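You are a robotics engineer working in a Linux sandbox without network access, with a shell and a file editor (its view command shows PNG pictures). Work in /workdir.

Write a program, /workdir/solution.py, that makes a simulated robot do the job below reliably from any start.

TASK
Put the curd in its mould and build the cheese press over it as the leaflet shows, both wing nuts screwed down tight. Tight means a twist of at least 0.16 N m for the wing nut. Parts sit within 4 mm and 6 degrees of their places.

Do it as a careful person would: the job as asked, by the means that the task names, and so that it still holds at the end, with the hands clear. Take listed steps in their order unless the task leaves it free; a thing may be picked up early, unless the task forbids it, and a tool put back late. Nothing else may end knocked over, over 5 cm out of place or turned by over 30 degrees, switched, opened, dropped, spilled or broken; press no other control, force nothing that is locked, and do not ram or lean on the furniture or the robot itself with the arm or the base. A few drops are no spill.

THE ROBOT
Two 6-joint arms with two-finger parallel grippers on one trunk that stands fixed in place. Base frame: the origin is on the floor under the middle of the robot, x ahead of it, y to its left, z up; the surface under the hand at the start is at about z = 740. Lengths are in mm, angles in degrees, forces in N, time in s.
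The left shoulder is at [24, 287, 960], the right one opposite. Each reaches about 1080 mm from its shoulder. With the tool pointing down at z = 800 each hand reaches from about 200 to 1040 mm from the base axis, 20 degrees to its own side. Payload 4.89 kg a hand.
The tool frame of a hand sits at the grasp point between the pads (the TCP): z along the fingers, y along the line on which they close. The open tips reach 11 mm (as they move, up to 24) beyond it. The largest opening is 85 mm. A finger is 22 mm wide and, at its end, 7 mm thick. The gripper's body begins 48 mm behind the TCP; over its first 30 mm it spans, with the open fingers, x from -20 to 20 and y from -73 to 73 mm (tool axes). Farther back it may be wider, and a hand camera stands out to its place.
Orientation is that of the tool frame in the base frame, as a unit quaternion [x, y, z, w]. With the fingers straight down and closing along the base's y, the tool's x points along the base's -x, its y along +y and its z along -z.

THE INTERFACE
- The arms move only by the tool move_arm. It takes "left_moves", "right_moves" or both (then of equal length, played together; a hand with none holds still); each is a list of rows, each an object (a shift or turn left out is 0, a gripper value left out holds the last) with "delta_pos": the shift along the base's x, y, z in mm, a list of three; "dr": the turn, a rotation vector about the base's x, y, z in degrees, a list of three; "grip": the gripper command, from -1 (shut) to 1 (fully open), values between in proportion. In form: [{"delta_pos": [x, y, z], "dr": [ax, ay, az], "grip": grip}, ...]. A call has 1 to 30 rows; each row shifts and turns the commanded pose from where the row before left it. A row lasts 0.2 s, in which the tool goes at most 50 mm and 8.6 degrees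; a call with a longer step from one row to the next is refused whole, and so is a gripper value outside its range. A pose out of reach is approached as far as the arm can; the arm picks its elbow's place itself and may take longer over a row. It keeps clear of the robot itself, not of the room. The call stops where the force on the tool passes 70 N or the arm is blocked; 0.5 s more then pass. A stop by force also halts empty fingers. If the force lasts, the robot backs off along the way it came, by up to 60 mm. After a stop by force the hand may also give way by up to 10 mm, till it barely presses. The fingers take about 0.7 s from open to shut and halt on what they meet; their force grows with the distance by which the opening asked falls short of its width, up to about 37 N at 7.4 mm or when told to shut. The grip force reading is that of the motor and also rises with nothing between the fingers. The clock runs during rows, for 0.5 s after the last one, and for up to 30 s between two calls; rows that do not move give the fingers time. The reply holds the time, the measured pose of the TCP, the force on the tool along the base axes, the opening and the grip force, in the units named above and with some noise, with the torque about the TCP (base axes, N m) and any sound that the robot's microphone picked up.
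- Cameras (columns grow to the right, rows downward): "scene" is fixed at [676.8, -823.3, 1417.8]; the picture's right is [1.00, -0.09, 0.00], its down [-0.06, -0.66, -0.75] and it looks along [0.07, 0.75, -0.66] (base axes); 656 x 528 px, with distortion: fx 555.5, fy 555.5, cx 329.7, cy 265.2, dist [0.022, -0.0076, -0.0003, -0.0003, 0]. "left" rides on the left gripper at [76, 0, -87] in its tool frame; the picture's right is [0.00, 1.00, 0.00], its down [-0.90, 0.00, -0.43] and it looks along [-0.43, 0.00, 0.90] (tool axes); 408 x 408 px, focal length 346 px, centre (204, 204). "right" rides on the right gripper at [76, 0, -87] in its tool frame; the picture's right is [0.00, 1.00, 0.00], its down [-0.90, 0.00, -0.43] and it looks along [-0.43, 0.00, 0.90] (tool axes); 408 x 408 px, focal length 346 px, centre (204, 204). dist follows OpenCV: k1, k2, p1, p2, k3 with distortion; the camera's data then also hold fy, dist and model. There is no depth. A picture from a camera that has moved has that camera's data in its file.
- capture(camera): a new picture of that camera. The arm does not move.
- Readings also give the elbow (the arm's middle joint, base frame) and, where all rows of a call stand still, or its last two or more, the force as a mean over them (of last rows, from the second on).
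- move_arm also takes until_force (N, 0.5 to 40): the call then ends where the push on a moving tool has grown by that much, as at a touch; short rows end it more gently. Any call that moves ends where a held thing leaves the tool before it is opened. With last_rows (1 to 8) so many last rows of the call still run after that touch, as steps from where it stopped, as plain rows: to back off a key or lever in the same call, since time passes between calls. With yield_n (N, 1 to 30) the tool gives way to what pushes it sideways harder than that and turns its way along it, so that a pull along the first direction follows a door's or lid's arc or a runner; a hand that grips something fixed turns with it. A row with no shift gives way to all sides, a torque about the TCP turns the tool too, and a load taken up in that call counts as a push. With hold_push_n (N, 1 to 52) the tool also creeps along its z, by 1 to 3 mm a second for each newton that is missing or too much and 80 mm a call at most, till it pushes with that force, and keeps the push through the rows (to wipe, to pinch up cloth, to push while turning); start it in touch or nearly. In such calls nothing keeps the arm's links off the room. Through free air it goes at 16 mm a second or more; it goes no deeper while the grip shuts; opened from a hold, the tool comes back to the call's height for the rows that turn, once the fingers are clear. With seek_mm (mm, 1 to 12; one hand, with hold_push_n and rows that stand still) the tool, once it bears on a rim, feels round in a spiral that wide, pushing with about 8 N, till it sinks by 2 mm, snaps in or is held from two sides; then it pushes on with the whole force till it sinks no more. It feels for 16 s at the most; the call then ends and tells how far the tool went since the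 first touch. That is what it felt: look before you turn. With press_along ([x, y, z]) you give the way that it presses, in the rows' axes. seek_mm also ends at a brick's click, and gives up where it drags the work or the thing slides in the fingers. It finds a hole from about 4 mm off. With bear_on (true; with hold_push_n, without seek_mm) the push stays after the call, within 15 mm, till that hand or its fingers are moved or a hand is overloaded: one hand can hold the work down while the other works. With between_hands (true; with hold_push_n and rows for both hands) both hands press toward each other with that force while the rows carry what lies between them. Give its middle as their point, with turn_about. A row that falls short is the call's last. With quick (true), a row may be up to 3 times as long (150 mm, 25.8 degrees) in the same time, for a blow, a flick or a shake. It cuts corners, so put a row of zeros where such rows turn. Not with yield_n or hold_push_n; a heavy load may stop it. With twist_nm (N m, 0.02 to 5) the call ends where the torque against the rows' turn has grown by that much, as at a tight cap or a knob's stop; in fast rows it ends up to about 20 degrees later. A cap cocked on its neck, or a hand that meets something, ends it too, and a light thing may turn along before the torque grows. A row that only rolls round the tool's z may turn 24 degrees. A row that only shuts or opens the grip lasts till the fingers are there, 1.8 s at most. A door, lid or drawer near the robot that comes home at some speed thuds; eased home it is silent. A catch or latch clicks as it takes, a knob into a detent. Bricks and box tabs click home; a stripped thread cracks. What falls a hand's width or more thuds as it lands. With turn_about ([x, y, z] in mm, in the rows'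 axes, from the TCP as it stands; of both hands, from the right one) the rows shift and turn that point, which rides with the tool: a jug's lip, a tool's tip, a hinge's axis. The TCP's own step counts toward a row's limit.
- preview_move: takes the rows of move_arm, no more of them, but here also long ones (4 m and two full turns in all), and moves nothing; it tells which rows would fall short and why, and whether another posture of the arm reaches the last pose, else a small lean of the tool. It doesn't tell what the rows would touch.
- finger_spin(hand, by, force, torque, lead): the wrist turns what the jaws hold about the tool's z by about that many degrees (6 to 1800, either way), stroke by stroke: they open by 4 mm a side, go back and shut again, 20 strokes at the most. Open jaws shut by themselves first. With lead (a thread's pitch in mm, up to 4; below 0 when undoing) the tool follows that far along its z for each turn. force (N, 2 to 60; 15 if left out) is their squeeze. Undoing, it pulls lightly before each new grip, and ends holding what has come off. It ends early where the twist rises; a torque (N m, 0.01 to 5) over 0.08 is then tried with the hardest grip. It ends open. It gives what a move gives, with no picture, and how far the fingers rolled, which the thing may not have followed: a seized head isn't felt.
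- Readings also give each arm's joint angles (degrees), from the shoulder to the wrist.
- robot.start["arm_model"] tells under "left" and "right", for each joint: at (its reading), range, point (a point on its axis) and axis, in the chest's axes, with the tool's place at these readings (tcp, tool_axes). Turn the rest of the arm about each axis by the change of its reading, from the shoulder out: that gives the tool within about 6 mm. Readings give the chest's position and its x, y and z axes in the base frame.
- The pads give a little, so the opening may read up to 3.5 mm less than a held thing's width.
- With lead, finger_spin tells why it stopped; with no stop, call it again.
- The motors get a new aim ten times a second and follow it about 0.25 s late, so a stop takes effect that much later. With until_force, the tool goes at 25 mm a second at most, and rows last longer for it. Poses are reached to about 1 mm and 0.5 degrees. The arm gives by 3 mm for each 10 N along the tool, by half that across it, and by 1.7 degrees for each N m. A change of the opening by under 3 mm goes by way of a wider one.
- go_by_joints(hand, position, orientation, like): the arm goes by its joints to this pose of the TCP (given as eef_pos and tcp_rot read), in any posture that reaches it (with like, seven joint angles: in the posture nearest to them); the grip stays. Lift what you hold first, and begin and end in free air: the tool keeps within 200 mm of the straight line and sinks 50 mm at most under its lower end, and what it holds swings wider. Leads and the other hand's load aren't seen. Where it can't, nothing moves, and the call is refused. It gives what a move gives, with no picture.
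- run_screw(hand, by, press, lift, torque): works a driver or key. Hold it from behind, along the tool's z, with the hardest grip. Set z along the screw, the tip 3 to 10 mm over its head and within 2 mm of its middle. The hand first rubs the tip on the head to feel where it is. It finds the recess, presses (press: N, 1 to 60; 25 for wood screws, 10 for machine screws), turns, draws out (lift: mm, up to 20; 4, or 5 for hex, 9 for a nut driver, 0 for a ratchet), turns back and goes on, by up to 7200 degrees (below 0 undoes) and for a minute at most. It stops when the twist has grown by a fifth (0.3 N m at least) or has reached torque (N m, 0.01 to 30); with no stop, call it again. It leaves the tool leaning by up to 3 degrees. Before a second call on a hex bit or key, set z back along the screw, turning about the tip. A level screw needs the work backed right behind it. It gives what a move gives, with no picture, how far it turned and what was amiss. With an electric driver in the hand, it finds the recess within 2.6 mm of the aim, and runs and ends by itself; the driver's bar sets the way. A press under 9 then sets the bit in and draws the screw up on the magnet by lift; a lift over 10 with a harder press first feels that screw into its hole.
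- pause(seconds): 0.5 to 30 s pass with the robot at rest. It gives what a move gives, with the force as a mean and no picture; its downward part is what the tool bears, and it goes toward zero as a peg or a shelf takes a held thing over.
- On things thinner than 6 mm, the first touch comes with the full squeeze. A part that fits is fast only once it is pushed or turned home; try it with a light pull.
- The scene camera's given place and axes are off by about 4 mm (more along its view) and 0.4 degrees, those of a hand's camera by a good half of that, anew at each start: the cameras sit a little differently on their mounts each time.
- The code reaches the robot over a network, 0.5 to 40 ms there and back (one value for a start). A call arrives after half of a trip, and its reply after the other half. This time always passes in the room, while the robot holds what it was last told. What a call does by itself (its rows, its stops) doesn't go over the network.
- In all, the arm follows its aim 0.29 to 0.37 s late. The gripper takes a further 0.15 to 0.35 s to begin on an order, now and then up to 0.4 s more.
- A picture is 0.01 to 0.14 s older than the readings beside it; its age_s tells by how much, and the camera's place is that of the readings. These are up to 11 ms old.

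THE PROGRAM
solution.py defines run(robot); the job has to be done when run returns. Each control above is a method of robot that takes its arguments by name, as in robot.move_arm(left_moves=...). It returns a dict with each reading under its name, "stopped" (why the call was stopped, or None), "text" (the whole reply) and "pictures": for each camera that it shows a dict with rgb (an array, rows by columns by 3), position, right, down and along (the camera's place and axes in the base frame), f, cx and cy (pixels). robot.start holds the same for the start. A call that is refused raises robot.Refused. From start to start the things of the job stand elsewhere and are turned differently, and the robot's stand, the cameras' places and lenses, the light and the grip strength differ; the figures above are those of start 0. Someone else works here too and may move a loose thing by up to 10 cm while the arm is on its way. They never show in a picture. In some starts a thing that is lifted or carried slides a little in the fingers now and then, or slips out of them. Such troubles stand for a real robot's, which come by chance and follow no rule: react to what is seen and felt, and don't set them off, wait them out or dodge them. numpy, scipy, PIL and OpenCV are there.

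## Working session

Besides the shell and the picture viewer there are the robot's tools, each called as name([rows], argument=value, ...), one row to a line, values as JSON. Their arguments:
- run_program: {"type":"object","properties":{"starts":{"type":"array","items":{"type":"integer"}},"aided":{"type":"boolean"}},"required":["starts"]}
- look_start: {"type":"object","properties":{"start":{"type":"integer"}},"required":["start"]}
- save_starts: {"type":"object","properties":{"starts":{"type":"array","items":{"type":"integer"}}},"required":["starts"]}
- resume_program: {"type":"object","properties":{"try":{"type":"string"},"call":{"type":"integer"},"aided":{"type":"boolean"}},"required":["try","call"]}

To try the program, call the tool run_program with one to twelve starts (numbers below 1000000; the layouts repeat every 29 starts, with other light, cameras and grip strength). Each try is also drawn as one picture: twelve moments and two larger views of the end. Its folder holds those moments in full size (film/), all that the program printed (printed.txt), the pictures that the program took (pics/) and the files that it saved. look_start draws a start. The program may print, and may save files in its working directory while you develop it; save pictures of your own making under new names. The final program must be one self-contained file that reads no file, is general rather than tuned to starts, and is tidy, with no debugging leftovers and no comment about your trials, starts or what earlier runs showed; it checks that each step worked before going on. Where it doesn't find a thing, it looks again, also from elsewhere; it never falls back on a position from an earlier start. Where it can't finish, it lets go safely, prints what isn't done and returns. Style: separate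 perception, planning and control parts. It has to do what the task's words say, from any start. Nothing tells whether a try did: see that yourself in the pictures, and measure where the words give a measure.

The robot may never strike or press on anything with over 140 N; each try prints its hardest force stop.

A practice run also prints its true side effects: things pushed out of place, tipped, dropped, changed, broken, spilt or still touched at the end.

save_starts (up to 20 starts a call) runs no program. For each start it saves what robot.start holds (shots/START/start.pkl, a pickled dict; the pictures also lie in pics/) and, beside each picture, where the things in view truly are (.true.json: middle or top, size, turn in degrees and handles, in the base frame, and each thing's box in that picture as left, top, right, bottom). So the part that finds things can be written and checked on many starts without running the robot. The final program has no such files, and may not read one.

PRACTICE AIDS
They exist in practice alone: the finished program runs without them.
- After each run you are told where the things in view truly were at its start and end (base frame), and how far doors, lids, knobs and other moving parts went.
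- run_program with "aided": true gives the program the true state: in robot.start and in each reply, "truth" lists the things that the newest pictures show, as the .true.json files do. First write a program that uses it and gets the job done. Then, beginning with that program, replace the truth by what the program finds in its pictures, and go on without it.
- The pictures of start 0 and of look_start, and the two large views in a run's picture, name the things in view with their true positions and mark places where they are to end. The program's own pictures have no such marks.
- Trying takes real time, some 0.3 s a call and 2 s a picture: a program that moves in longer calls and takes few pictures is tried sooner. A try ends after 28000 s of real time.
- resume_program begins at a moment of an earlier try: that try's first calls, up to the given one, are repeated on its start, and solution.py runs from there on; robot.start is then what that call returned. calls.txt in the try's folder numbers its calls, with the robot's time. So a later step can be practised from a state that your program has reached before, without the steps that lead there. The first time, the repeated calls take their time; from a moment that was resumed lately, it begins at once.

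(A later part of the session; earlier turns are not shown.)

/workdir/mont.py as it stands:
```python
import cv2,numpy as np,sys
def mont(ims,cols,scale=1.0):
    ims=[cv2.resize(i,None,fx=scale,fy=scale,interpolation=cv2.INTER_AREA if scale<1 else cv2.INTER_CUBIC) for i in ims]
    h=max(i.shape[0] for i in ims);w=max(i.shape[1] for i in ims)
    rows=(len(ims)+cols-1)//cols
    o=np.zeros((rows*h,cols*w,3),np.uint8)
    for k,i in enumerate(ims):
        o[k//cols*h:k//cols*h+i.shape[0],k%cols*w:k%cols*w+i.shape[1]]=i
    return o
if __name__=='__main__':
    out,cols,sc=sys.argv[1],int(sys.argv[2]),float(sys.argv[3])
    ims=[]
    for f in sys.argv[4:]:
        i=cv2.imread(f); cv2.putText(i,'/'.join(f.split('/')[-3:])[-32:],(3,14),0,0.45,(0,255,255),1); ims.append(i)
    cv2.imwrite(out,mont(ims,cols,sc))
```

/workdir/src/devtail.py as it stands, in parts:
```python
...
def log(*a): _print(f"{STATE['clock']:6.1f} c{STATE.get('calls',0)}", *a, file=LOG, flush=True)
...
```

```bash
cd /workdir && cat src/d_plan.py
```

```text
# ------------------------------------------------------------------------------------------------
# Planning
# ------------------------------------------------------------------------------------------------

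APPROACH = 45.0  # from how far back the hand comes straight in


class Linkage:
    """The geometry of one arm, in the posture that it starts in."""
    UPPER, FORE, OFFSET, WRIST, TOOL, GIRTH = 425.0, 392.0, 134.0, 100.0, 242.0, 47.0
    LOW = np.array([-165, -90, 10, -60, 15, -166.0])
    HIGH = np.array([165, 108, 158, 268, 165, 166.0])

    def __init__(self, shoulder):
        self.shoulder, self.side = shoulder, np.sign(shoulder[1])

    def joints(self, T):
        """The six joint angles for a pose of the tool; the elbow is straight if it is too far."""
        x, z = T[:3, 0], T[:3, 2]
        wrist = T[:3, 3] - self.TOOL * z - self.shoulder
        reach = np.sqrt(max(wrist[:2] @ wrist[:2] - self.OFFSET ** 2, 1))
        swivel = bearing(wrist) + np.degrees(np.arctan2(self.side * self.OFFSET, reach))
        ahead, aside = heading(swivel), heading(swivel + 90)
        dip = np.arctan2(-z[2], z @ ahead)
        link = np.sin(dip) * ahead + np.cos(dip) * UP
        out, up = reach - self.WRIST * np.sin(dip), wrist[2] - self.WRIST * np.cos(dip)
        bend = (out ** 2 + up ** 2 - self.UPPER ** 2 - self.FORE ** 2) / (2 * self.UPPER * self.FORE)
        elbow = np.arccos(np.clip(bend, -1, 1))
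        lift = np.arctan2(out, up) - np.arctan2(self.FORE * np.sin(elbow),
                                                self.UPPER + self.FORE * np.cos(elbow))
        swing = np.arccos(np.clip(-self.side * (z @ aside), -1, 1))
        roll = np.arctan2(self.side * (np.cross(link, x) @ z), -link @ x)
        angles = np.degrees([lift, elbow, lift + elbow + np.pi / 2 - dip, swing, roll])
        return np.array([-self.side * swivel, *angles])

    def reaches(self, T):
        q = self.joints(T)
        return bool(np.all((q > self.LOW) & (q < self.HIGH)))

    def turn_left(self, T):
        """How far the wrist can still turn clockwise."""
        return self.side * self.joints(T)[5] + self.HIGH[5]

    def drawn_in(self, T):
        """The pose itself, or one as much nearer to the shoulder as it takes to reach it."""
        for _ in range(50):
            if self.joints(T)[2] > self.LOW[2]:
                break
            T = shifted(T, 4 * unit((self.shoulder - T[:3, 3]) * FLAT))
        return T

    def _axes(self, q):
        ahead, aside = heading(-self.side * q[0]), heading(90 - self.side * q[0])
        slopes = np.radians([q[1], q[1] + q[2], q[1] + q[2] - q[3] + 90, q[1] + q[2] - q[3] + 180])
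        return -self.side * aside, np.outer(np.sin(slopes), ahead) + np.outer(np.cos(slopes), UP)

    def attitude(self, q):
        inward, (_, _, link, forward) = self._axes(q)
        z = np.sin(np.radians(q[4])) * forward + np.cos(np.radians(q[4])) * inward
        x = spin(-self.side * z, q[5]) @ -link
        return np.stack([x, np.cross(z, x), z], axis=1)

    def spine(self, T):
        """Points along the middle of the forearm and the wrist."""
        inward, (upper, fore, link, _) = self._axes(self.joints(T))
        legs = [self.shoulder + self.UPPER * upper, self.FORE * fore, self.OFFSET * inward,
                self.WRIST * link]
        bends = np.cumsum(legs, axis=0)
        return np.concatenate([np.linspace(a, b, 12) for a, b in zip(bends, bends[1:])])


@dataclass(eq=False)
class Grip:
    """A place to pinch a part: its y is the closing line, its z the plain way in; depth is how
    far the finger tips best go past it."""
    frame: np.ndarray
    width: float
    depth: float


def grip(at, width, depth, attitude=down(0)):
    return Grip(pose(attitude, at), width, depth)


# The first grip of each kind is the one to build with; the others serve to lay it out afresh.
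GRIPS = {
    BASE: [grip((ROD_X, 0, 200), 8, 14)],
    PAN: [grip((0, 49, 16), 4, 8, spin(X, -23) @ down(0))],
    MOULD: [grip((0, 0, 60), 69, 18)],
    CURD: [grip((0, 0, 43), 57, 10)],
    FOLLOWER: [grip((0, 0, 24), 14, 9), grip((0, 0, 6), 59, 6)],
    PUSHER: [grip((0, 0, 23), 46, 12)],
    BAR: [grip((-8, 0, 9), 32, 7), grip((50, 0, 9), 32, 7), grip((-50, 0, 9), 32, 7)],
    SPRING: [grip((0, 0, 18), 17.5, 10)],
    WASHER: [grip((0, 0, 3), 25, 4)],
    NUT: [grip((0, 0, 7), 16, 5.5), grip((0, 0, 18), 42, 8, down(90)), grip((16, 0, 17), 3.6, 4)],
}
TURNING_HOLD, TURNING_OPENING = pose(down(0), (0, 0, 27)), 54.0


@dataclass(eq=False)
class Grasp:
    """start is the part's pose, chosen among those that look alike; hold is the tool's pose in it."""
    link: Linkage
    start: np.ndarray
    hold: np.ndarray
    width: float
    opening: float


def cheapest(options, extra_cost):
    """Of (cost, option) pairs, the one that is cheapest with its extra cost added, or None."""
    best = None
    for cost, option in sorted(options, key=lambda pair: pair[0]):
        if best and cost >= best[0]:
            break
        cost += extra_cost(option)
        if cost < (best[0] if best else np.inf):
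            best = cost, option
    return best


def lowest(tool, opening):
    return (hand(round(opening)).solid.corners @ tool[2, :3]).min() + tool[2, 3]


def gaps(bench, link, tool, opening, ignored=(), load=None, limit=12.0):
    """The air that the arm, the hand and its load leave to each obstacle, up to a limit."""
    movers = [Thing(hand(round(opening)), tool)] + ([load] if load else [])
    spine = link.spine(tool)
    found = [min(thing.distance(spine, link.GIRTH + limit) - link.GIRTH,
                 *(mover.gap(thing, limit) for mover in movers))
             for thing in bench.things if thing not in ignored]
    found += [bench.room_at(np.concatenate([mover.corners for mover in movers])).min(),
              bench.room_at(spine).min() - link.GIRTH, spine[:, 2].min() - link.GIRTH - TABLE - 15]
    return np.minimum(found, limit)


def crowding(bench, link, tool, width, opening, ignored):
    """What it costs to come in to this pose open and to close there; infinite if it can't be."""
    if not (link.reaches(tool) and link.reaches(backed(tool, APPROACH))):
        return np.inf
    least = np.inf
    for back, wide in ((0, opening), (0, width), (APPROACH / 2, opening), (APPROACH, opening)):
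        least = np.minimum(least, gaps(bench, link, backed(tool, back), wide, ignored))
        if least.min() < 0.8:
            return np.inf
    q = link.joints(tool)
    return 9 * np.sum((1 - least / 12) ** 3) + abs(q[5]) / 120 + max(0, 30 - q[2]) / 20


def holds(thing, plain):
    """The (cost, start, hold, width) of ways to pinch a thing; plain ones are those to build with."""
    kind = thing.kind
    ends = [thing.pose, thing.flipped] if kind.reversible and thing.tilt > 45 else [thing.pose]
    starts = [end @ pose(spin(UP, yaw)) for end in ends
              for yaw in range(0, 360, 15 if kind.round else 180)]
    leans = [(roll, pose(spin(Y, pitch) @ spin(X, roll)))
             for pitch in ((0,) if plain else range(0, 360, 10))
             for roll in ((0,) if plain or kind.round else (0, -9, 9, -17, 17))]
    grips = enumerate(GRIPS[kind][:1] if plain else GRIPS[kind])
    for (rank, pinch), start, (roll, lean) in product(grips, starts, leans):
        frame = start @ pinch.frame @ lean
        slant, skew, steep = frame[2, :3] * [1, 1, -1]
        if steep < 0.5 or abs(skew) > 0.42:
            continue
        touches = place(start @ pinch.frame, np.outer([1, -1], Y) * pinch.width / 2)
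        tip, height = tip_reach(pinch.width), touches[:, 2].min() - TABLE - 0.6
        off_table = np.sign(slant) * max(0, 11 - height / (abs(slant) + steep)) * (abs(slant) > 0.15)
        for shy, dodge in product((0, 3, 6), (0,) if plain else (0, -6, 6)):
            tool = frame @ pose(position=(off_table + dodge, 0, pinch.depth - tip))
            tool = backed(tool, shy + max(0, TABLE + 0.6 - lowest(tool, pinch.width)) / steep)
            cover = min(tip - place(inverse(tool), touches)[:, 2].max(), 11 - abs(off_table + dodge))
            if cover > 0.6:
                cost = (np.degrees(np.arccos(min(steep, 1))) / 12 + abs(roll) / 5 + 1.5 * rank
                        + 0.7 * shy + 0.3 * abs(dodge) + 0.8 * max(0, 4 - cover))
                yield cost, start, inverse(start) @ tool, pinch.width


def rough_holds(thing):
    """Holds from above across whatever comes between the pads; the thing may shift in them."""
    for yaw, dodge in product(range(0, 360, 15), (0, -6, 6)):
        frame = pose(down(yaw), thing.middle) @ pose(position=(dodge, 0, 0))
        points = place(inverse(frame) @ thing.pose, thing.kind.solid.points)
        across = points[np.abs(points[:, 0]) < 11, 1]
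        width, depth = np.ptp(across), min(6, thing.middle[2] - TABLE - 1)
        if width < 72:
            tool = frame @ pose(position=(0, across.min() + width / 2, depth - tip_reach(width)))
            yield 14 + 0.3 * abs(dodge) + width / 8, thing.pose, inverse(thing.pose) @ tool, width


def grasps(links, options):
    """Each way to pinch a thing with each arm, the fingers opened wide or just enough."""
    for (cost, start, hold, width), link, spare in product(options, links, (19, 10)):
        cost += 2.5 * (spare < 19) + apart(start[:3, 3], link.shoulder) / 400
        yield cost, Grasp(link, start, hold, width, min(width + spare, WIDE_OPEN))


def picking_cost(bench, thing, grasp):
    tool = grasp.start @ grasp.hold
    if lowest(tool, grasp.opening) < TABLE + 0.3 or not grasp.link.reaches(tool):
        return np.inf
    if thing.kind is not PAN and Thing(hand(round(grasp.width + 6)), tool).gap(thing, 3) < 0.3:
        return np.inf
    failures = sum(np.linalg.norm(tool[:3, 3] - failed[:3, 3]) < 6
                   and np.abs(tool - failed)[:3, :3].max() < 0.3 for failed in bench.failed_grasps)
    if failures > 1:
        return np.inf
    return 8 * failures + crowding(bench, grasp.link, tool, grasp.width, grasp.opening, [thing])


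def seatings(bench, link, seat, target, hold, ignored):
    """The cost and the yaw with which this arm best brings a part to its seat, or None."""
    width = GRIPS[seat.kind][0].width
    options = []
    for yaw in range(0, 360, 180 if seat.kind is BAR else 10):
        tool = target @ pose(spin(UP, yaw)) @ hold
        if link.reaches(shifted(tool, UP * (seat.entry - seat.level + 25))):
            options.append((abs(link.turn_left(tool) - 315) / 10 * (seat.kind is NUT), yaw))
    return cheapest(options, lambda yaw: crowding(
        bench, link, target @ pose(spin(UP, yaw)) @ hold, width, width + 10, ignored))


def builders(bench, links, seat, target, built):
    """The arms that can bring a part to this seat, each with what that costs."""
    pinch = GRIPS[seat.kind][0]
    hold = backed(pinch.frame, tip_reach(pinch.width) - pinch.depth)
    found = {link: seatings(bench, link, seat, target, hold, built) for link in links}
    return {link: best[0] for link, best in found.items() if best}


def plan_plain_grasp(bench, able, thing):
    """The cost and the grasp with which a thing can go straight to its seat, or None."""
    if thing.tilt > 0.5:
        return None
    options = [(cost + able[grasp.link], grasp) for cost, grasp in grasps(able, holds(thing, True))]
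    return cheapest(options, lambda grasp: picking_cost(bench, thing, grasp))


def plan_turning_grasp(bench, links, nut, ignored):
    """The grasp of a nut on its rod that leaves the wrist most room to turn it, or None."""
    options = []
    for link, yaw in product(links, (0, 180)):
        grasp = Grasp(link, nut.pose @ pose(spin(UP, yaw)), TURNING_HOLD, 16, TURNING_OPENING)
        room = link.turn_left(grasp.start @ grasp.hold)
        options.append((apart(nut.middle, link.shoulder) / 100 + 20 * (room < 150), grasp))
    best = cheapest(options, lambda grasp: crowding(
        bench, grasp.link, grasp.start @ grasp.hold, grasp.width, grasp.opening, ignored))


def burdens(thing, loose):
    """The smaller parts that lie on a thing or lean against it."""
    return [other for other in loose
            if other.kind.solid.radius < 0.7 * thing.kind.solid.radius and other.gap(thing, 3) < 3]


def laid_out(thing, start, hold, width, opening):
    """The most upright pose on the table that the hand can give a thing with this hold."""
    for leaving in (0, 10, 20, 30, 45, 60, 75, 90, 180):
        rest = Thing(thing.kind, levelled(start, start[:3, 3], leaving))
        rest.pose = shifted(rest.pose, UP * (TABLE - rest.corners[:, 2].min()))
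        tool = rest.pose @ hold
        if tool[2, 2] < -0.45 and min(lowest(tool, width), lowest(tool, opening)) > TABLE - 1.2:
            return rest
    return None


def free_places(bench, thing, links, avoided):
    """The (cost, point) of open places on the table that the arms reach with ease."""
    taken = (bench.room <= 0) | (bench.inland < 25)
    for other in [other for other in bench.things if other is not thing] + list(avoided):
        taken |= footprint(other.corners, taken.shape, AREA[0, 0])
    space = CELL * ndimage.distance_transform_edt(~taken) - thing.kind.solid.half[:2].min()
    cost = np.maximum(0, 75 - space) / 8 + apart(AREA, thing.middle) / 120
    for link in links:
        far = apart(AREA, link.shoulder)
        cost += np.maximum(0, np.abs(far - 640) - 170) / 25 + np.maximum(0, far - 885) / 3
    cost[space < 14] = np.inf
    for _ in range(10):
        cell = np.unravel_index(np.argmin(cost), cost.shape)
        if np.isfinite(cost[cell]):
            yield cost[cell], AREA[cell]
            cost[apart(AREA, AREA[cell]) < 40] = np.inf


def plan_rest(bench, thing, grasp, builder, avoided=()):
    """A pose on open table to which the grasp can bring the thing, handy for the builder, or None."""
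    rest = laid_out(thing, grasp.start, grasp.hold, grasp.width, grasp.opening)
    if rest is None:
        return None
    options = []
    for cost, point in free_places(bench, thing, {grasp.link, builder}, avoided):
        cost += 25 * (plan_plain_grasp(bench, {builder: 0}, Thing(thing.kind, pose(position=point))) is None)
        moved = shifted(rest.pose, (point - rest.middle) * FLAT)
        options += [(cost + abs(yaw) / 150, turned(moved, spin(UP, yaw), point))
                    for yaw in range(-180, 180, 20)]

    def extra_cost(goal):
        there = Thing(thing.kind, goal)
        if not grasp.link.reaches(goal @ grasp.hold) or bench.at(bench.inland, there.corners).min() < 12:
            return np.inf
        air = min(there.gap(other, 30) for other in bench.things + list(avoided) if other is not thing)
        if min(air, bench.room_at(there.corners).min()) < 12:
            return np.inf
        return (30 - air) / 6 + crowding(bench, grasp.link, goal @ grasp.hold, grasp.width,
                                         grasp.opening, [thing])

    best = cheapest(options, extra_cost)


def plan_laying_out(bench, links, thing, builder, avoided=()):
    """A grasp and a goal that leave the thing in the open and as upright as can be, or None."""
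    options = []
    for cost, start, hold, width in [*holds(thing, False), *rough_holds(thing)]:
        rest = laid_out(thing, start, hold, width, min(width + 19, WIDE_OPEN))
        if rest:
            lean = angle((rest.pose @ hold)[:3, 2], -UP)
            options.append((cost + lean / 25 + rest.tilt / 7 + 14 * (rest.tilt > 25), start, hold, width))
    options = [(cost + 2 * (grasp.link is not builder), grasp) for cost, grasp in grasps(links, options)]
    for _ in range(6):
        best = cheapest(options, lambda grasp: picking_cost(bench, thing, grasp))
        if best is None:
            return None
        grasp = best[1]
        goal = plan_rest(bench, thing, grasp, builder, avoided)
        if goal is not None:
            return grasp, goal
        options = [(cost, other) for cost, other in options if other.link is not grasp.link
                   or angle(other.hold[:3, 2], grasp.hold[:3, 2]) > 5]
    return None


def plan_views(bench, link, thing):
    """Up to three poses of the tool from which its camera sees the thing from well-spread sides."""
    options = []
    for yaw, lean, further in product(range(0, 360, 20), (0, 15, 30), (0, 60, 140)):
        attitude = down(yaw) @ spin(Y, -lean)
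        sight = attitude @ MOUNT[:3, 2]
        eye = thing.middle - sight * (150 + thing.kind.solid.radius + further)
        tool = pose(attitude, eye - attitude @ MOUNT[:3, 3])
        if link.reaches(tool) and lowest(tool, WIDE_OPEN) > thing.corners[:, 2].max() + 38:
            options.append((lean / 8 + further / 30 + abs(link.joints(tool)[5]) / 60, tool))

    def extra_cost(tool):
        eye = (tool @ MOUNT)[:3, 3]
        top = thing.middle + UP * thing.kind.solid.half[2]
        hidden = any(other.kind.solid.hides(place(inverse(other.pose), [top]),
                                            place(inverse(other.pose), eye))[0]
                     for other in bench.things if other is not thing)
        if gaps(bench, link, tool, WIDE_OPEN, limit=20).min() < 20:
            return np.inf
        return 8 * hidden

    chosen = []
    for _ in range(3):
        sights = [(tool @ MOUNT)[:3, 2] for tool in chosen]
        nearness = [max([0] + [40 - angle((tool @ MOUNT)[:3, 2], sight) for sight in sights])
                    for _, tool in options]
        best = cheapest([(cost + near / 3, tool) for (cost, tool), near in zip(options, nearness)
                         if near < 30], extra_cost)
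        chosen += [best[1]] if best else []
    return sorted(chosen, key=lambda tool: link.joints(tool)[5])


def plan_calibration(link, base):
    """Poses over the base that turn the camera to three sides of it."""
    sides = [down(yaw - 20 * link.side) for yaw in (-110, 0, 110)]
    return [pose(side, base.middle * FLAT + back * side[:, 0] + UP * (TABLE + height))
            for side, back, height in zip(sides, (50, 30, 20), (300, 265, 265))]


def plan_lookouts(link, point):
    """Poses from which the camera overlooks the table around a point, from three sides."""
    sides = [down(bearing(point - link.shoulder) + yaw) for yaw in (-60, 0, 60)]
    return [pose(side, point * FLAT + 70 * side[:, 0] + UP * (TABLE + 290)) for side in sides]


def plan_high_route(link, start, goal):
    """A route above all that can stand on the table, for when the map isn't to be trusted."""
    height = max(start[2, 3], goal[2, 3], TABLE + 290)
    return [link.drawn_in(shifted(T, UP * height)) for T in ground_track(link, start, goal)] + [goal]


def ground_track(link, start, goal):
    """Poses at no height on the straight way from start to goal, turned as the wrist turns best."""
    first, last = link.joints(start), link.joints(goal)
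    turn = np.linalg.norm(turn_between(start[:3, :3], goal[:3, :3]))
    count = int(max(apart(start[:3, 3], goal[:3, 3]) / 30, max(abs(last[5] - first[5]) - 30, turn) / 8)) + 2
    return [pose(link.attitude(q), at * FLAT) for q, at in
            zip(np.linspace(first, last, count), np.linspace(start[:3, 3], goal[:3, 3], count))]


def plan_route(bench, link, start, goal, opening, floor, load=None):
    """Poses that lead straight up, across no higher than the way demands, and down to the goal."""
    line = ground_track(link, start, goal)

    def is_clear(tool):
        carried = load and Thing(load.kind, tool @ inverse(start) @ load.pose)
        if min(lowest(tool, opening), carried.corners[:, 2].min() if load else np.inf) < floor:
            return False
        return gaps(bench, link, tool, opening, [load], carried, 22).min() >= 22

    heights = []
    for T in line:
        height = max(min(start[2, 3], goal[2, 3]), heights[-1] - 30 if heights else start[2, 3])
        while height < TABLE + 380 and not is_clear(link.drawn_in(shifted(T, UP * height))):
            height += 10
        heights.append(height)
    heights[-1] = max(heights[-1], goal[2, 3])
    steps = np.abs(np.subtract.outer(*[np.arange(len(line))] * 2))
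    heights = np.max(heights - 30 * np.maximum(steps - 1, 0), axis=1)
    return [link.drawn_in(shifted(T, UP * height)) for T, height in zip(line, heights)] + [goal]


def sweep_of(base, shift):
    return [Thing(BASE, shifted(base.pose, share * shift)) for share in (0.3, 0.65, 1)]


def plan_drag(bench, links, base, loose):
    """The least shift of the base that brings both rods within reach, and the parts in its way."""
    tops = place(base.pose, block((-ROD_X, 0, ROD_X), (0,), (ROD_TOP + 75,)))
    shifts = [length * heading(way) for length in range(10, 160, 10) for way in range(0, 360, 15)]
    options = [(np.linalg.norm(shift), shift) for shift in [np.zeros(3)] + shifts
               if all(any(link.reaches(pose(down(0), top + shift)) for link in links) for top in tops)]

    def in_the_way(shift):
        sweep = sweep_of(base, shift)
        return [thing for thing in bench.things if thing is not base and shift.any()
                and min(thing.gap(ghost, 20) for ghost in sweep) < min(20, thing.gap(base, 20) - 1)]

    def extra_cost(shift):
        there = Thing(BASE, shifted(base.pose, shift))
        fixed = [thing.gap(there, 20) for thing in in_the_way(shift) if thing not in loose]
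        if shift.any() and min(fixed + [bench.at(bench.inland, there.corners).min()]) < 10:
            return np.inf
        return 30 * len(in_the_way(shift))

    best = cheapest(options, extra_cost)
    return best and (best[1], in_the_way(best[1]))
```

```bash
cd /workdir && cat src/e_arm.py src/devtail.py dev.py
```

```text
# ------------------------------------------------------------------------------------------------
# Control
# ------------------------------------------------------------------------------------------------

LIGHT, FIRM = 3.0, 6.0  # the forces at which a feeling move ends


class Mishap(Exception):
    """A step has gone wrong; it can be tried again after a fresh look."""


class Stuck(Exception):
    """The job cannot go on."""


def rows_between(start, goal, step):
    shift, turn = goal[:3, 3] - start[:3, 3], turn_between(start[:3, :3], goal[:3, :3])
    count = int(max(np.linalg.norm(shift) / step, np.linalg.norm(turn) / 8.3)) + 1
    return [{"delta_pos": list(shift / count), "dr": list(turn / count)}] * count


def grip_row(opening):
    return {"grip": 2 * opening / WIDE_OPEN - 1}


class Arm:
    """One arm with its gripper and its camera; load is the thing that it carries, by the grasp."""

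    def __init__(self, robot, side):
        start = robot.start
        self.robot, self.side, self.camera = robot, side, Camera()
        self.link = Linkage(np.add(start["chest position"], start["arm_model"][side]["point"][0]))
        self.load = self.grasp = None
        self.read(start)

    def read(self, reply):
        attitude = Rotation.from_quat(reply[f"{self.side}_tcp_rot"]).as_matrix()
        self.tool = pose(attitude, reply[f"{self.side}_eef_pos"])
        self.opening = reply[f"{self.side}_opening"]
        self.twist = -np.dot(reply[f"{self.side}_moment"], attitude[:, 2])
        if self.load:
            self.load.pose = self.tool @ inverse(self.grasp.hold)

    def pause(self, seconds=0.5):
        self.read(self.robot.pause(seconds=seconds))

    def look(self):
        self.pause()
        picture = self.robot.capture(camera=self.side)["pictures"][self.side]
        return View(picture, self.camera, self.tool, self.opening)

    def is_pinching(self, width):
        return max(1.5, width - 5) < self.opening < width + 5

    def play(self, rows, **options):
        """Plays rows of moves, and tells whether the robot stopped them early."""
        for first in range(0, len(rows), 30):
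            reply = self.robot.move_arm(**{f"{self.side}_moves": rows[first:first + 30]}, **options)
            self.read(reply)
            if reply["stopped"] and self.load:
                self.pause(1)
            if self.load and self.opening < max(1.5, self.grasp.width - 12):
                raise Mishap(f"The {self.load.kind.name} has slipped from the fingers")
            if reply["stopped"]:
                return True
        return False

    def follow(self, route, opening=None):
        """Goes through free air: up to the route's first pose, across, and down to its last."""
        legs = [rows_between(a, b, 40) for a, b in zip([self.tool] + route, route)]
        corner = {} if opening is None else grip_row(opening)
        stopped = self.play(legs[0] + [corner] + sum(legs[1:-1], []) + [{}] + legs[-1] * (len(legs) > 1))
        if stopped or np.linalg.norm(self.tool[:3, 3] - route[-1][:3, 3]) > 15:
            raise Mishap(f"The {self.side} arm was held up on its way")

    def feel(self, goal, force):
        """Goes slowly to the goal, and tells whether it has touched something before that."""
        return self.play(rows_between(self.tool, goal, 4), until_force=force)

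    def settle(self, goal, within):
        """Corrects the last small error, which matters most across the vertical."""
        for _ in range(7):
            shift = goal[:3, 3] - self.tool[:3, 3]
            turn = turn_between(self.tool[:3, :3], goal[:3, :3])
            if max(np.linalg.norm(shift * [1, 1, 0.5]), np.linalg.norm(turn * [0.6, 0.6, 1.3])) < within:
                return
            if self.play(rows_between(np.eye(4), pose(spin(turn, 0.7 * np.linalg.norm(turn)), 0.7 * shift), 4)):
                raise Mishap(f"The {self.side} arm has met something")

    def open_to(self, opening):
        self.load = None
        self.play([grip_row(opening)])

    def back_off(self):
        """Draws the open fingers back the way that they came in."""
        self.play(rows_between(self.tool, self.link.drawn_in(backed(self.tool, APPROACH)), 12))

    def seek(self):
        """Feels round for the hole under what it holds, and lets it sink in."""
        self.play([{}] * 3, hold_push_n=2, seek_mm=3)

    def roll(self, degrees, step, sink=0.0, **options):
        """Turns the wrist clockwise, and tells whether the robot stopped it early."""
        count, axis = int(abs(degrees) / step) + 1, self.tool[:3, 2]
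        row = {"dr": list(axis * degrees / count), "delta_pos": list(axis * sink / count)}
        return self.play([row] * count, **options)


# ---- development only ----
import json, pickle, time, traceback
LOG = open('log.txt', 'w'); STATE = dict(job=None, n=0, truth=[], clock=0, reply=None)
np.set_printoptions(precision=1, suppress=True, linewidth=200)
NAMES = {'press base': BASE, 'peg board': BOARD, 'curd saucer': SAUCER, 'whey pan': PAN, 'cheese mould': MOULD, 'wrapped curd': CURD, 'follower disc': FOLLOWER, 'blue pusher': PUSHER, 'press bar': BAR, 'press spring': SPRING, 'thick washer': WASHER, 'wing nut': NUT}
_print = print
def log(*a): _print(f"{STATE['clock']:6.1f} c{STATE.get('calls',0)}", *a, file=LOG, flush=True)
def print(*a): log('##', *a); a[0].endswith('in its place.') or _print(*a)
class Spy:
    def __init__(s, robot): s.robot, s.start, s.Refused = robot, robot.start, robot.Refused
    def note(s, r): STATE['clock'] = r.get('clock', STATE['clock']); STATE['calls'] = STATE.get('calls', 0) + 1
    def pause(s, **k):
        r = s.robot.pause(**k); s.note(r); STATE['reply'] = r; return r
    def capture(s, **k):
        r = s.robot.capture(**k); s.note(r); STATE['truth'] = r.get('truth') or []; return r
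    def move_arm(s, **k):
        r = s.robot.move_arm(**k); s.note(r); STATE['reply'] = r
        h = 'left' if 'left_moves' in k else 'right'; rows = k.pop(h + '_moves')
        d = sum(np.array(w.get('delta_pos', [0, 0, 0.])) for w in rows); a = np.linalg.norm(sum(np.array(w.get('dr', [0, 0, 0.])) for w in rows))
        sound = [l for l in r['text'].split('\n') if any(w in l.lower() for w in ('sound', 'hear', 'thud', 'crack', 'click', 'microph'))]
        log(f"   {h[0]} n{len(rows)} d{d} a{a:.1f} {k or ''} -> {np.array(r[h+'_eef_pos'])} F{np.array(r[h+'_wrist_force'])} M{r[h+'_moment']} w{r[h+'_opening']} g{r[h+'_grasp_force']}", 'STOP ' + r['stopped'][:150] if r['stopped'] else '', sound or '')
        return r
def tell(t):
    c = [u for u in STATE['truth'] if NAMES.get(u['name']) is t.kind]; s = f"{t.kind.name} q{t.quality:.2f} {t.middle} z{t.pose[2,3]:.1f} tilt{t.tilt:.1f} yaw{bearing(t.pose[:3,0]):.1f}"
    if c:
        u = min(c, key=lambda u: np.linalg.norm(np.array(u['centre']) - t.middle)); s += f" | err{t.middle - u['centre']} foot{u['foot_top_z'][0]} tilt{u['tilt']} yaw{u['yaw']}"
    return s
def wrap_fn(name):
    f = globals()[name]
    def g(*a, **k):
        t0 = time.process_time(); r = f(*a, **k); log(f"  {name} {time.process_time()-t0:.1f}s", tell(r)); return r
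    globals()[name] = g
for _n in ('refit', 'refit_held', 'recognise'): wrap_fn(_n)
def wrap_method(name):
    f = getattr(Job, name)
    def g(s, *a, **k):
        log('>', name, *[x.kind.name if hasattr(x, 'kind') else x.name if isinstance(x, Kind) else f'w{x.width:.0f}/{x.opening:.0f} lean{angle((x.start@x.hold)[:3,2],-UP):.0f}' if isinstance(x, Grasp) else '' for x in a]); return f(s, *a, **k)
    setattr(Job, name, g)
for _n in ('survey', 'sweep', 'inspect', 'search', 'pinch', 'set_down', 'lay_out', 'fill', 'put_on', 'lower', 'check_seated', 'start_nut', 'screw', 'bear_on', 'tighten', 'bring_base_within_reach', 'finish'): wrap_method(_n)
_look = Arm.look
def look(s):
    v = _look(s); j = STATE['job']; n = STATE['n'] = STATE['n'] + 1; r = STATE['reply']
    cv2.imwrite(f'v{n:03d}.png', v.rgb[:, :, ::-1].astype(np.uint8)); things = j.bench.things if j.bench else []
    pickle.dump(dict(side=s.side, tool=s.tool, opening=s.opening, f=v.focal, centre=v.centre, mount=s.camera.mount, colour=s.camera.table_colour, things=[(t.kind.name, t.pose) for t in things], load=things.index(s.load) if s.load in things else None, truth=STATE['truth']), open(f'v{n:03d}.pkl', 'wb'))
    log(f"  look v{n:03d} {s.tool[:3,3]} F{np.array(r[s.side+'_wrist_force'])} M{r[s.side+'_moment']}"); return v
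Arm.look = look
_survey = Job.survey
def survey(s):
    _survey(s); b = s.bench
    pickle.dump((b.bare, b.inland, b.room, [(t.kind.name, t.pose) for t in b.things]), open('bench.pkl', 'wb'))
    for t in b.things:
        if t.kind is not PEG: log('  map', tell(t))
Job.survey = survey
_init = Job.__init__
def init(s, robot): STATE['job'] = s; _init(s, Spy(robot))
Job.__init__ = init
_run = run
def run(robot):
    try: _run(robot)
    except Exception: log(traceback.format_exc()); _print(traceback.format_exc()[-600:])
import glob,json,pickle,time,sys
for _f in sorted(glob.glob('/workdir/src/[a-f]_*.py')): exec(compile(open(_f).read(),_f,'exec'))
from mont import mont
np.set_printoptions(precision=2,suppress=True,linewidth=200)
NM={'press base':BASE,'peg board':BOARD,'curd saucer':SAUCER,'whey pan':PAN,'cheese mould':MOULD,'wrapped curd':CURD,'follower disc':FOLLOWER,'blue pusher':PUSHER,'press bar':BAR,'press spring':SPRING,'thick washer':WASHER,'wing nut':NUT}
def mount_of(f,p):
    import re,os
    lay=int(re.search(r'start(\d+)',f).group(1));n=os.path.basename(f)
    h='left' if n[:3] in('svL',) or n[:4]=='call' or n[:3] in('pan','mou','cur','fol','pus') else 'right'
    if not os.path.exists(f'/workdir/shots/{lay}/start.pkl'): return MOUNT
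    d=pickle.load(open(f'/workdir/shots/{lay}/start.pkl','rb'));q=d['pictures'][h]
    return inverse(pose(Rotation.from_quat(d[h+'_tcp_rot']).as_matrix(),d[h+'_eef_pos']))@pose(Rotation.from_matrix(np.stack([q['right'],q['down'],q['along']],1)).as_matrix(),q['position'])
def oldview(f,cam,w=85):
    p=pickle.load(open(f,'rb'))[0];C=pose(np.stack([p['right'],p['down'],p['along']],1),p['position'])
    v=View(p,cam,pose(Rotation.from_matrix(C[:3,:3]).as_matrix(),C[:3,3])@inverse(MOUNT),w);v.name=f;return v
def tthing(t):
    k=NM[t['name']];c=np.array(t['centre'],float);z=t['foot_top_z'][0]
    return Thing(k,pose(spin(UP,t['yaw']),[c[0],c[1],z if not t['tilt'] else c[2]-k.solid.middle[2]]))
def dataset(d):
    cl,cr=Camera(),Camera()
    sv=[oldview(f'{d}/sv{h}{k}.pkl',c) for h,c in(('L',cl),('R',cr)) for k in range(4)]
    cl.learn_colour(sv[:4]);cr.learn_colour(sv[4:])
    cal=[oldview(f'{d}/cal{h}{k}.pkl',c) for h,c in(('l',cl),('r',cr)) for k in range(3)]
    tr=[t for t in json.load(open(d+'/truth.json')) if t['name'] in NM]
    return cl,cr,sv,cal,tr
def draw(v,things,others=(),s=2,box=None,mask=True):
    im=(255*(v.rgb[:,:,::-1]/255)**(1/1.4)).astype(np.uint8);im=cv2.resize(im,None,fx=s,fy=s,interpolation=cv2.INTER_CUBIC)
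    if mask:
        cs,_=cv2.findContours(cv2.resize(v.clear,None,fx=s,fy=s).astype(np.uint8),cv2.RETR_LIST,cv2.CHAIN_APPROX_NONE);cv2.drawContours(im,cs,-1,(255,128,0),1)
    for t in things:
        sh,o=visible_edges(t,v,others)
        for (x,y),oo in zip((v.project(place(t.pose,t.kind.solid.points[sh]))+0.5)*s-0.5,o): cv2.circle(im,(int(round(x)),int(round(y))),1 if s>2 else 0,(0,255,255) if oo else (255,0,255),-1)
    if box is not None:
        c=(v.project(box[0])+0.5)*s;im=cv2.getRectSubPix(im,(int(box[1]*s),int(box[1]*s)),(float(round(c[0])),float(round(c[1]))))
    return im
DS=sorted(glob.glob('/workdir/runs/01[12]_start*'))
RESTING=np.array([20,20,.01,.01,.01,10]);
def newview(f,cam,mode='tcp'):
    p,r=pickle.load(open(f,'rb'));n=f.split('/')[-1];h='left' if n[2]=='L' or n[:4]=='call' else 'right'
    T=pose(Rotation.from_quat(r[h+'_tcp_rot']).as_matrix(),r[h+'_eef_pos']);C=pose(Rotation.from_matrix(np.stack([p['right'],p['down'],p['along']],1)).as_matrix(),p['position'])
    if mode=='given':T=C@inverse(MOUNT)
    if mode=='mix':T=pose((C@inverse(MOUNT))[:3,:3],T[:3,3])
    N=T@MOUNT;p=dict(p,right=N[:3,0],down=N[:3,1],along=N[:3,2],position=N[:3,3])
    v=View(p,cam,T,85);v.name=f;return v

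def dataset2(d):
    cl,cr=Camera(),Camera()
    sv=[newview(f'{d}/sv{h}{k}.pkl',c) for h,c in(('L',cl),('R',cr)) for k in range(4)]
    cl.learn_colour(sv[:4]);cr.learn_colour(sv[4:])
    cal=[newview(f'{d}/cal{h}{k}.pkl',c) for h,c in(('l',cl),('r',cr)) for k in range(3)]
    tr=[t for t in json.load(open(d+'/truth.json')) if t['name'] in NM]
    return cl,cr,sv,cal,tr
DS2=sorted(glob.glob('/workdir/runs/015_start*'))
LOOSE=np.array([5,5,5,10,10,10.])
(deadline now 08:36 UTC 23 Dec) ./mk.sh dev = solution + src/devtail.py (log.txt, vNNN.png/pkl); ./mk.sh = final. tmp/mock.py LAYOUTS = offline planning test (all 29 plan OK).
```

```bash
cd /workdir && cat > lg.sh <<'EOF'
#!/bin/bash
# lg.sh DIR FROM TO : log lines in a time range
awk -v a=$2 -v b=$3 '$1+0>=a && $1+0<=b' /workdir/runs/$1/log.txt | sed 's/STOP stopped in row/STOP/; s/: the force on the tool changed.*//; s/  */ /g; s/\[ /[/g' | cut -c1-${4:-200}
EOF
chmod +x lg.sh; grep -n "held up" runs/016_start24/log.txt | head -3; grep -B3 "held up" runs/016_start24/log.txt | head -24 | cut -c1-420; echo; grep -B2 "held up" runs/016_start25/log.txt | head -12 | cut -c1-420
```

```text
260: 438.0 c244 ## The left arm was held up on its way.
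315: 552.5 c309 ## The left arm was held up on its way.
370: 667.0 c374 ## The left arm was held up on its way.
 430.2 c242 > inspect curd
 432.7 c243    r n8 d[-95.3 -71.9  -3.3] a0.1  -> [ 450.7 -478.9 1068.6] F[ 0.4 -0.1 -0.2] M[-0.02, 0.01, -0.02] w85.2 g0.0  
 438.0 c244    l n25 d[ 382.   175.2 -220.9] a100.0  -> [814.1 640.4 868.3] F[ 0.2 -0.2 -0.7] M[0.01, 0.0, 0.01] w85.0 g0.0 STOP stopped in row 24 (left hand): the arm was blocked; the commanded pose is now the measured one 
 438.0 c244 ## The left arm was held up on its way.
--
 545.0 c307 > inspect curd
 547.5 c308    r n8 d[-96.1 -68.2  -0.6] a0.2  -> [ 450.4 -477.8 1071. ] F[0.3 0.3 0.5] M[0.01, -0.03, -0.03] w85.2 g0.0  
 552.5 c309    l n24 d[ 382.4  173.  -219.6] a99.9  -> [803.  641.  879.7] F[0.1 0.3 0. ] M[0.07, 0.01, -0.01] w85.0 g0.0 STOP stopped in row 23 (left hand): the arm was blocked; the commanded pose is now the measured one 
 552.5 c309 ## The left arm was held up on its way.
--
 659.2 c372 > inspect curd
 661.8 c373    r n8 d[-94.3 -72.3  -0.8] a0.4  -> [ 450.6 -478.5 1068.4] F[ 0.5 -0.1  0.1] M[-0.01, 0.0, 0.05] w85.2 g0.2  
 667.0 c374    l n24 d[ 382.6  170.8 -224.4] a99.8  -> [823.2 640.  883.4] F[0.1 0.1 0.3] M[0.02, 0.04, -0.01] w85.0 g0.0 STOP stopped in row 24 (left hand): the arm was blocked (forearm on something outside); the commanded pose is now the measured one 
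 667.0 c374 ## The left arm was held up on its way.
--
 773.3 c437 > inspect curd
 775.8 c438    r n8 d[-98.1 -67.3   2.2] a0.2  -> [ 449.4 -477.6 1070.4] F[ 0.  -0.2 -0.7] M[0.02, -0.03, 0.0] w85.2 g0.2  
 781.8 c439    l n25 d[ 387.2  171.8 -220.8] a99.9  -> [822.9 628.7 902.8] F[ 0.3 -0.2  0.2] M[0.0, 0.02, -0.01] w85.0 g0.1 STOP stopped in row 24 (left hand): the arm was blocked; the commanded pose is now the measured one 
 781.8 c439 ## The left arm was held up on its way.
--
 890.3 c502 > inspect curd
 892.8 c503    r n8 d[-91.6 -68.5   1.1] a0.3  -> [ 447.9 -480.7 1072.9] F[-0.2 -0.1 -0.5] M[0.0, -0.03, 0.02] w85.2 g0.0  
 897.9 c504    l n25 d[ 408.8  170.2 -218.8] a99.9  -> [830.8 636.8 910.9] F[-0.6 -0.3  0.7] M[0.06, 0.01, 0.01] w85.0 g0.0 STOP stopped in row 23 (left hand): the arm was blocked; the commanded pose is now the measured one 
 897.9 c504 ## The left arm was held up on its way.

1088.5 c638    l n30 d[-19.7  -8.9  70. ] a132.7  -> [580.2   2.8 944.7] F[0.2 0.3 0.1] M[0.02, 0.0, -0.03] w85.4 g0.1  
1093.8 c639    l n28 d[ -16.8   -7.6 -162.6] a109.7  -> [565.   -3.4 926.7] F[-0.4 -0.1  0.8] M[-0.02, 0.02, -0.02] w85.4 g0.0  
1093.8 c639 ## The left arm was held up on its way.
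```

```bash
cd /workdir && grep -n "> fill" runs/016_start53/log.txt | head -3; ./lg.sh 016_start53 170 260 | head -70
```

```text
112: 246.2 c108 > fill pan
158: 315.8 c147 > fill pan
 171.3 c77 r n30 d[56.2 171.4 4.1] a144.6 -> [752.7 -131.3 866.4] F[-0.5 0.7 0.9] M[-0.03, -0.01, 0.0] w85.4 g0.0 
 172.6 c78 r n3 d[1.9 5.7 0. ] a4.8 -> [755.5 -125.2 866.1] F[-0.3 -0.3 -0.3] M[0.04, 0.0, 0.01] w85.4 g0.0 
 173.6 c80 look v024 [755.6 -125.3 866.2] F[0.2 -0.1 0.6] M[0.0, 0.0, 0.01]
 178.6 c81 r n21 d[-100.8 15.2 81. ] a120.5 -> [655.6 -110.7 946.7] F[0.7 0.1 -0.6] M[0.01, 0.01, 0.01] w85.4 g0.0 
 179.6 c83 look v025 [655.6 -110.7 946.6] F[0. 0.4 -0.1] M[-0.01, -0.01, 0.01]
 184.2 c84 r n19 d[44.7 75.5 -82.2] a100.7 -> [700. -34.1 866. ] F[0.2 0.3 -0.8] M[0.03, 0.02, 0.02] w85.4 g0.0 
 185.2 c86 look v026 [700. -34.2 866.2] F[0.5 0.2 0. ] M[0.0, 0.0, 0.01]
 185.2 c86 recognise 1.9s wing nut q0.64 [692.9 -81.2 761.9] z766.7 tilt116.0 yaw-45.8 | err[144.9 71.8 10.9] foot740.0 tilt0 yaw105.0
 185.2 c86 > inspect wing nut
 194.8 c87 r n30 d[53.8 -31.5 50. ] a109.7 -> [754.2 -65.9 915.4] F[0.3 0.4 -1.3] M[-0.02, -0.01, -0.01] w85.4 g0.1 
 200.2 c88 r n24 d[45.5 -26.7 -97.4] a92.8 -> [799.8 -91.8 816.9] F[0. -0.6 0.6] M[0.03, 0.01, 0.01] w85.4 g0.1 
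 201.3 c90 look v027 [799.8 -91.7 816.6] F[-0.2 -0.2 0.1] M[-0.03, 0.01, -0.01]
 205.2 c91 r n16 d[-21.6 3. 2.2] a79.6 -> [778.4 -89.6 818.1] F[-0.7 0.5 0.6] M[0.02, -0.03, -0.02] w85.4 g0.0 
 206.2 c93 look v028 [778.4 -89.6 817.9] F[0.2 -0.7 0.4] M[-0.03, -0.03, 0.01]
 213.0 c94 r n30 d[11.5 10.7 81. ] a180.3 -> [789.2 -75.6 901.1] F[-0.2 -0.7 0.2] M[0.01, 0.0, -0.02] w85.4 g0.1 
 214.1 c95 r n2 d[0. 0. -78.1] a0.0 -> [791. -75.4 822.5] F[-0.4 -1.1 -0.7] M[0.0, -0.02, 0.01] w85.4 g0.0 
 215.1 c97 look v029 [791. -75.5 822.2] F[0.9 -0.5 0.6] M[-0.01, 0.0, 0.01]
 215.1 c97 recognise 1.9s wing nut q0.55 [773.7 -48.7 768.5] z773.8 tilt119.0 yaw130.7 | err[225.7 104.3 17.5] foot740.0 tilt0 yaw105.0
 215.1 c97 > inspect wing nut
 223.9 c98 r n30 d[-95.4 -28.7 170. ] a109.5 -> [692.9 -105.1 991.4] F[-0.4 0.7 0.2] M[-0.04, -0.01, 0.0] w85.4 g0.1 
 230.5 c99 r n30 d[-114.4 -34.5 -35. ] a131.4 -> [579.1 -138.1 957.6] F[0.6 0. 0. ] M[-0.01, -0.03, 0.01] w85.4 g0.1 
 233.4 c100 r n11 d[-34.3 -10.3 -136.4] a39.4 -> [547.6 -148.1 820.6] F[1. 0.3 -0.5] M[-0.02, -0.01, -0.02] w85.4 g0.0 
 234.4 c102 look v030 [547.3 -148. 820. ] F[0.1 -0.1 0.7] M[-0.03, 0.0, -0.01]
 239.4 c103 r n21 d[2.1 -1.5 0.8] a120.4 -> [544.8 -148.8 823. ] F[0.1 0.5 -0.1] M[0.03, -0.01, -0.01] w85.4 g0.0 
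 240.4 c105 look v031 [544.8 -148.9 823.1] F[0.5 -0.4 -0.7] M[0.0, -0.03, -0.01]
 245.1 c106 r n20 d[2.9 -2.5 -2.3] a120.0 -> [550.1 -153.5 819.7] F[0.2 -0.1 -0.2] M[0.03, 0.03, 0.04] w85.4 g0.0 
 246.2 c108 look v032 [550.1 -153.4 819.6] F[0. -0.7 -0.3] M[-0.01, 0.0, -0.02]
 246.2 c108 recognise 2.3s wing nut q0.80 [547.9 -153. 751. ] z740.0 tilt0.0 yaw105.3 | err[-0.1 0. -0. ] foot740.0 tilt0 yaw105.0
 246.2 c108 map bar q0.87 [852.1 -300.2 748. ] z740.0 tilt0.0 yaw101.3 | err[0.1 -0.2 0. ] foot740.0 tilt0 yaw-79.0
 246.2 c108 map bar q0.84 [751.6 -360.6 748. ] z740.0 tilt0.0 yaw99.6 | err[-0.4 0.4 0. ] foot740.0 tilt0 yaw-80.0
 246.2 c108 map washer q0.80 [582.9 -307.3 760.5] z758.0 tilt0.0 yaw65.0 | err[-0.1 -0.3 0.5] foot758.0 tilt0 yaw-89.0
 246.2 c108 map washer q0.79 [634.9 -306.3 760.5] z758.0 tilt0.0 yaw-15.9 | err[-0.1 -0.3 0.5] foot758.0 tilt0 yaw-89.0
 246.2 c108 map pusher q0.83 [751.2 273.9 758. ] z740.0 tilt0.0 yaw5.9 | err[0.2 -0.1 0. ] foot740.0 tilt0 yaw-66.0
 246.2 c108 map pan q0.77 [632.2 143.7 750.5] z740.0 tilt0.0 yaw9.6 | err[0.2 -0.3 -0.5] foot740.0 tilt0 yaw-96.0
 246.2 c108 map saucer q0.83 [769.9 159.9 746. ] z740.0 tilt0.0 yaw-8.8 | err[-0.1 -0.1 -2. ] foot740.0 tilt0 yaw-90.0
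 246.2 c108 map peg board q0.64 [608.9 -306.7 745. ] z740.0 tilt0.0 yaw91.1 | err[-0.1 0.3 -7. ] foot740.0 tilt0 yaw-89.0
 246.2 c108 map mould q0.69 [508.4 142.1 777. ] z740.0 tilt0.0 yaw1.9 | err[-0.6 0.1 0. ] foot740.0 tilt0 yaw-119.0
 246.2 c108 map base q0.77 [735.8 -60.2 850. ] z740.0 tilt0.0 yaw38.8 | err[-0.2 -0.2 0. ] foot740.0 tilt0 yaw39.0
 246.2 c108 map curd q0.74 [842.7 292.5 767. ] z740.0 tilt0.0 yaw16.7 | err[-0.3 0.5 -0. ] foot740.0 tilt0 yaw-151.0
 246.2 c108 map follower q0.65 [635.3 371.7 756.5] z740.0 tilt0.0 yaw9.8 | err[0.3 -0.3 0.5] foot740.0 tilt0 yaw68.0
 246.2 c108 map spring q0.83 [562.9 -93. 754. ] z740.0 tilt0.0 yaw38.7 | err[-0.1 0. -0. ] foot740.0 tilt0 yaw-102.0
 246.2 c108 map spring q0.79 [698.9 -209. 754. ] z740.0 tilt0.0 yaw12.9 | err[-0.1 0. 0. ] foot740.0 tilt0 yaw-116.0
 246.2 c108 map wing nut q0.78 [646.9 -456.9 751. ] z740.0 tilt0.0 yaw37.6 | err[-0.1 0.1 -0. ] foot740.0 tilt0 yaw-143.0
 246.2 c108 map wing nut q0.80 [547.9 -153. 751. ] z740.0 tilt0.0 yaw105.3 | err[-0.1 0. -0. ] foot740.0 tilt0 yaw105.0
 246.2 c108 > bring_base_within_reach
 246.2 c108 > fill pan
 246.2 c108 > pinch pan w4/23 lean23
 253.6 c109 r n20 d[-100.1 -326.6 250.4] a100.0 -> [449.8 -479.3 1072. ] F[-0.6 -0.2 0.1] M[-0.02, -0.01, 0.01] w85.4 g0.0 
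 259.5 c110 l n22 d[191.1 -264. -258.4] a23.9 -> [639.4 216.1 815. ] F[0.6 0.6 0.5] M[0.02, -0.02, 0.0] w22.6 g0.0 
```

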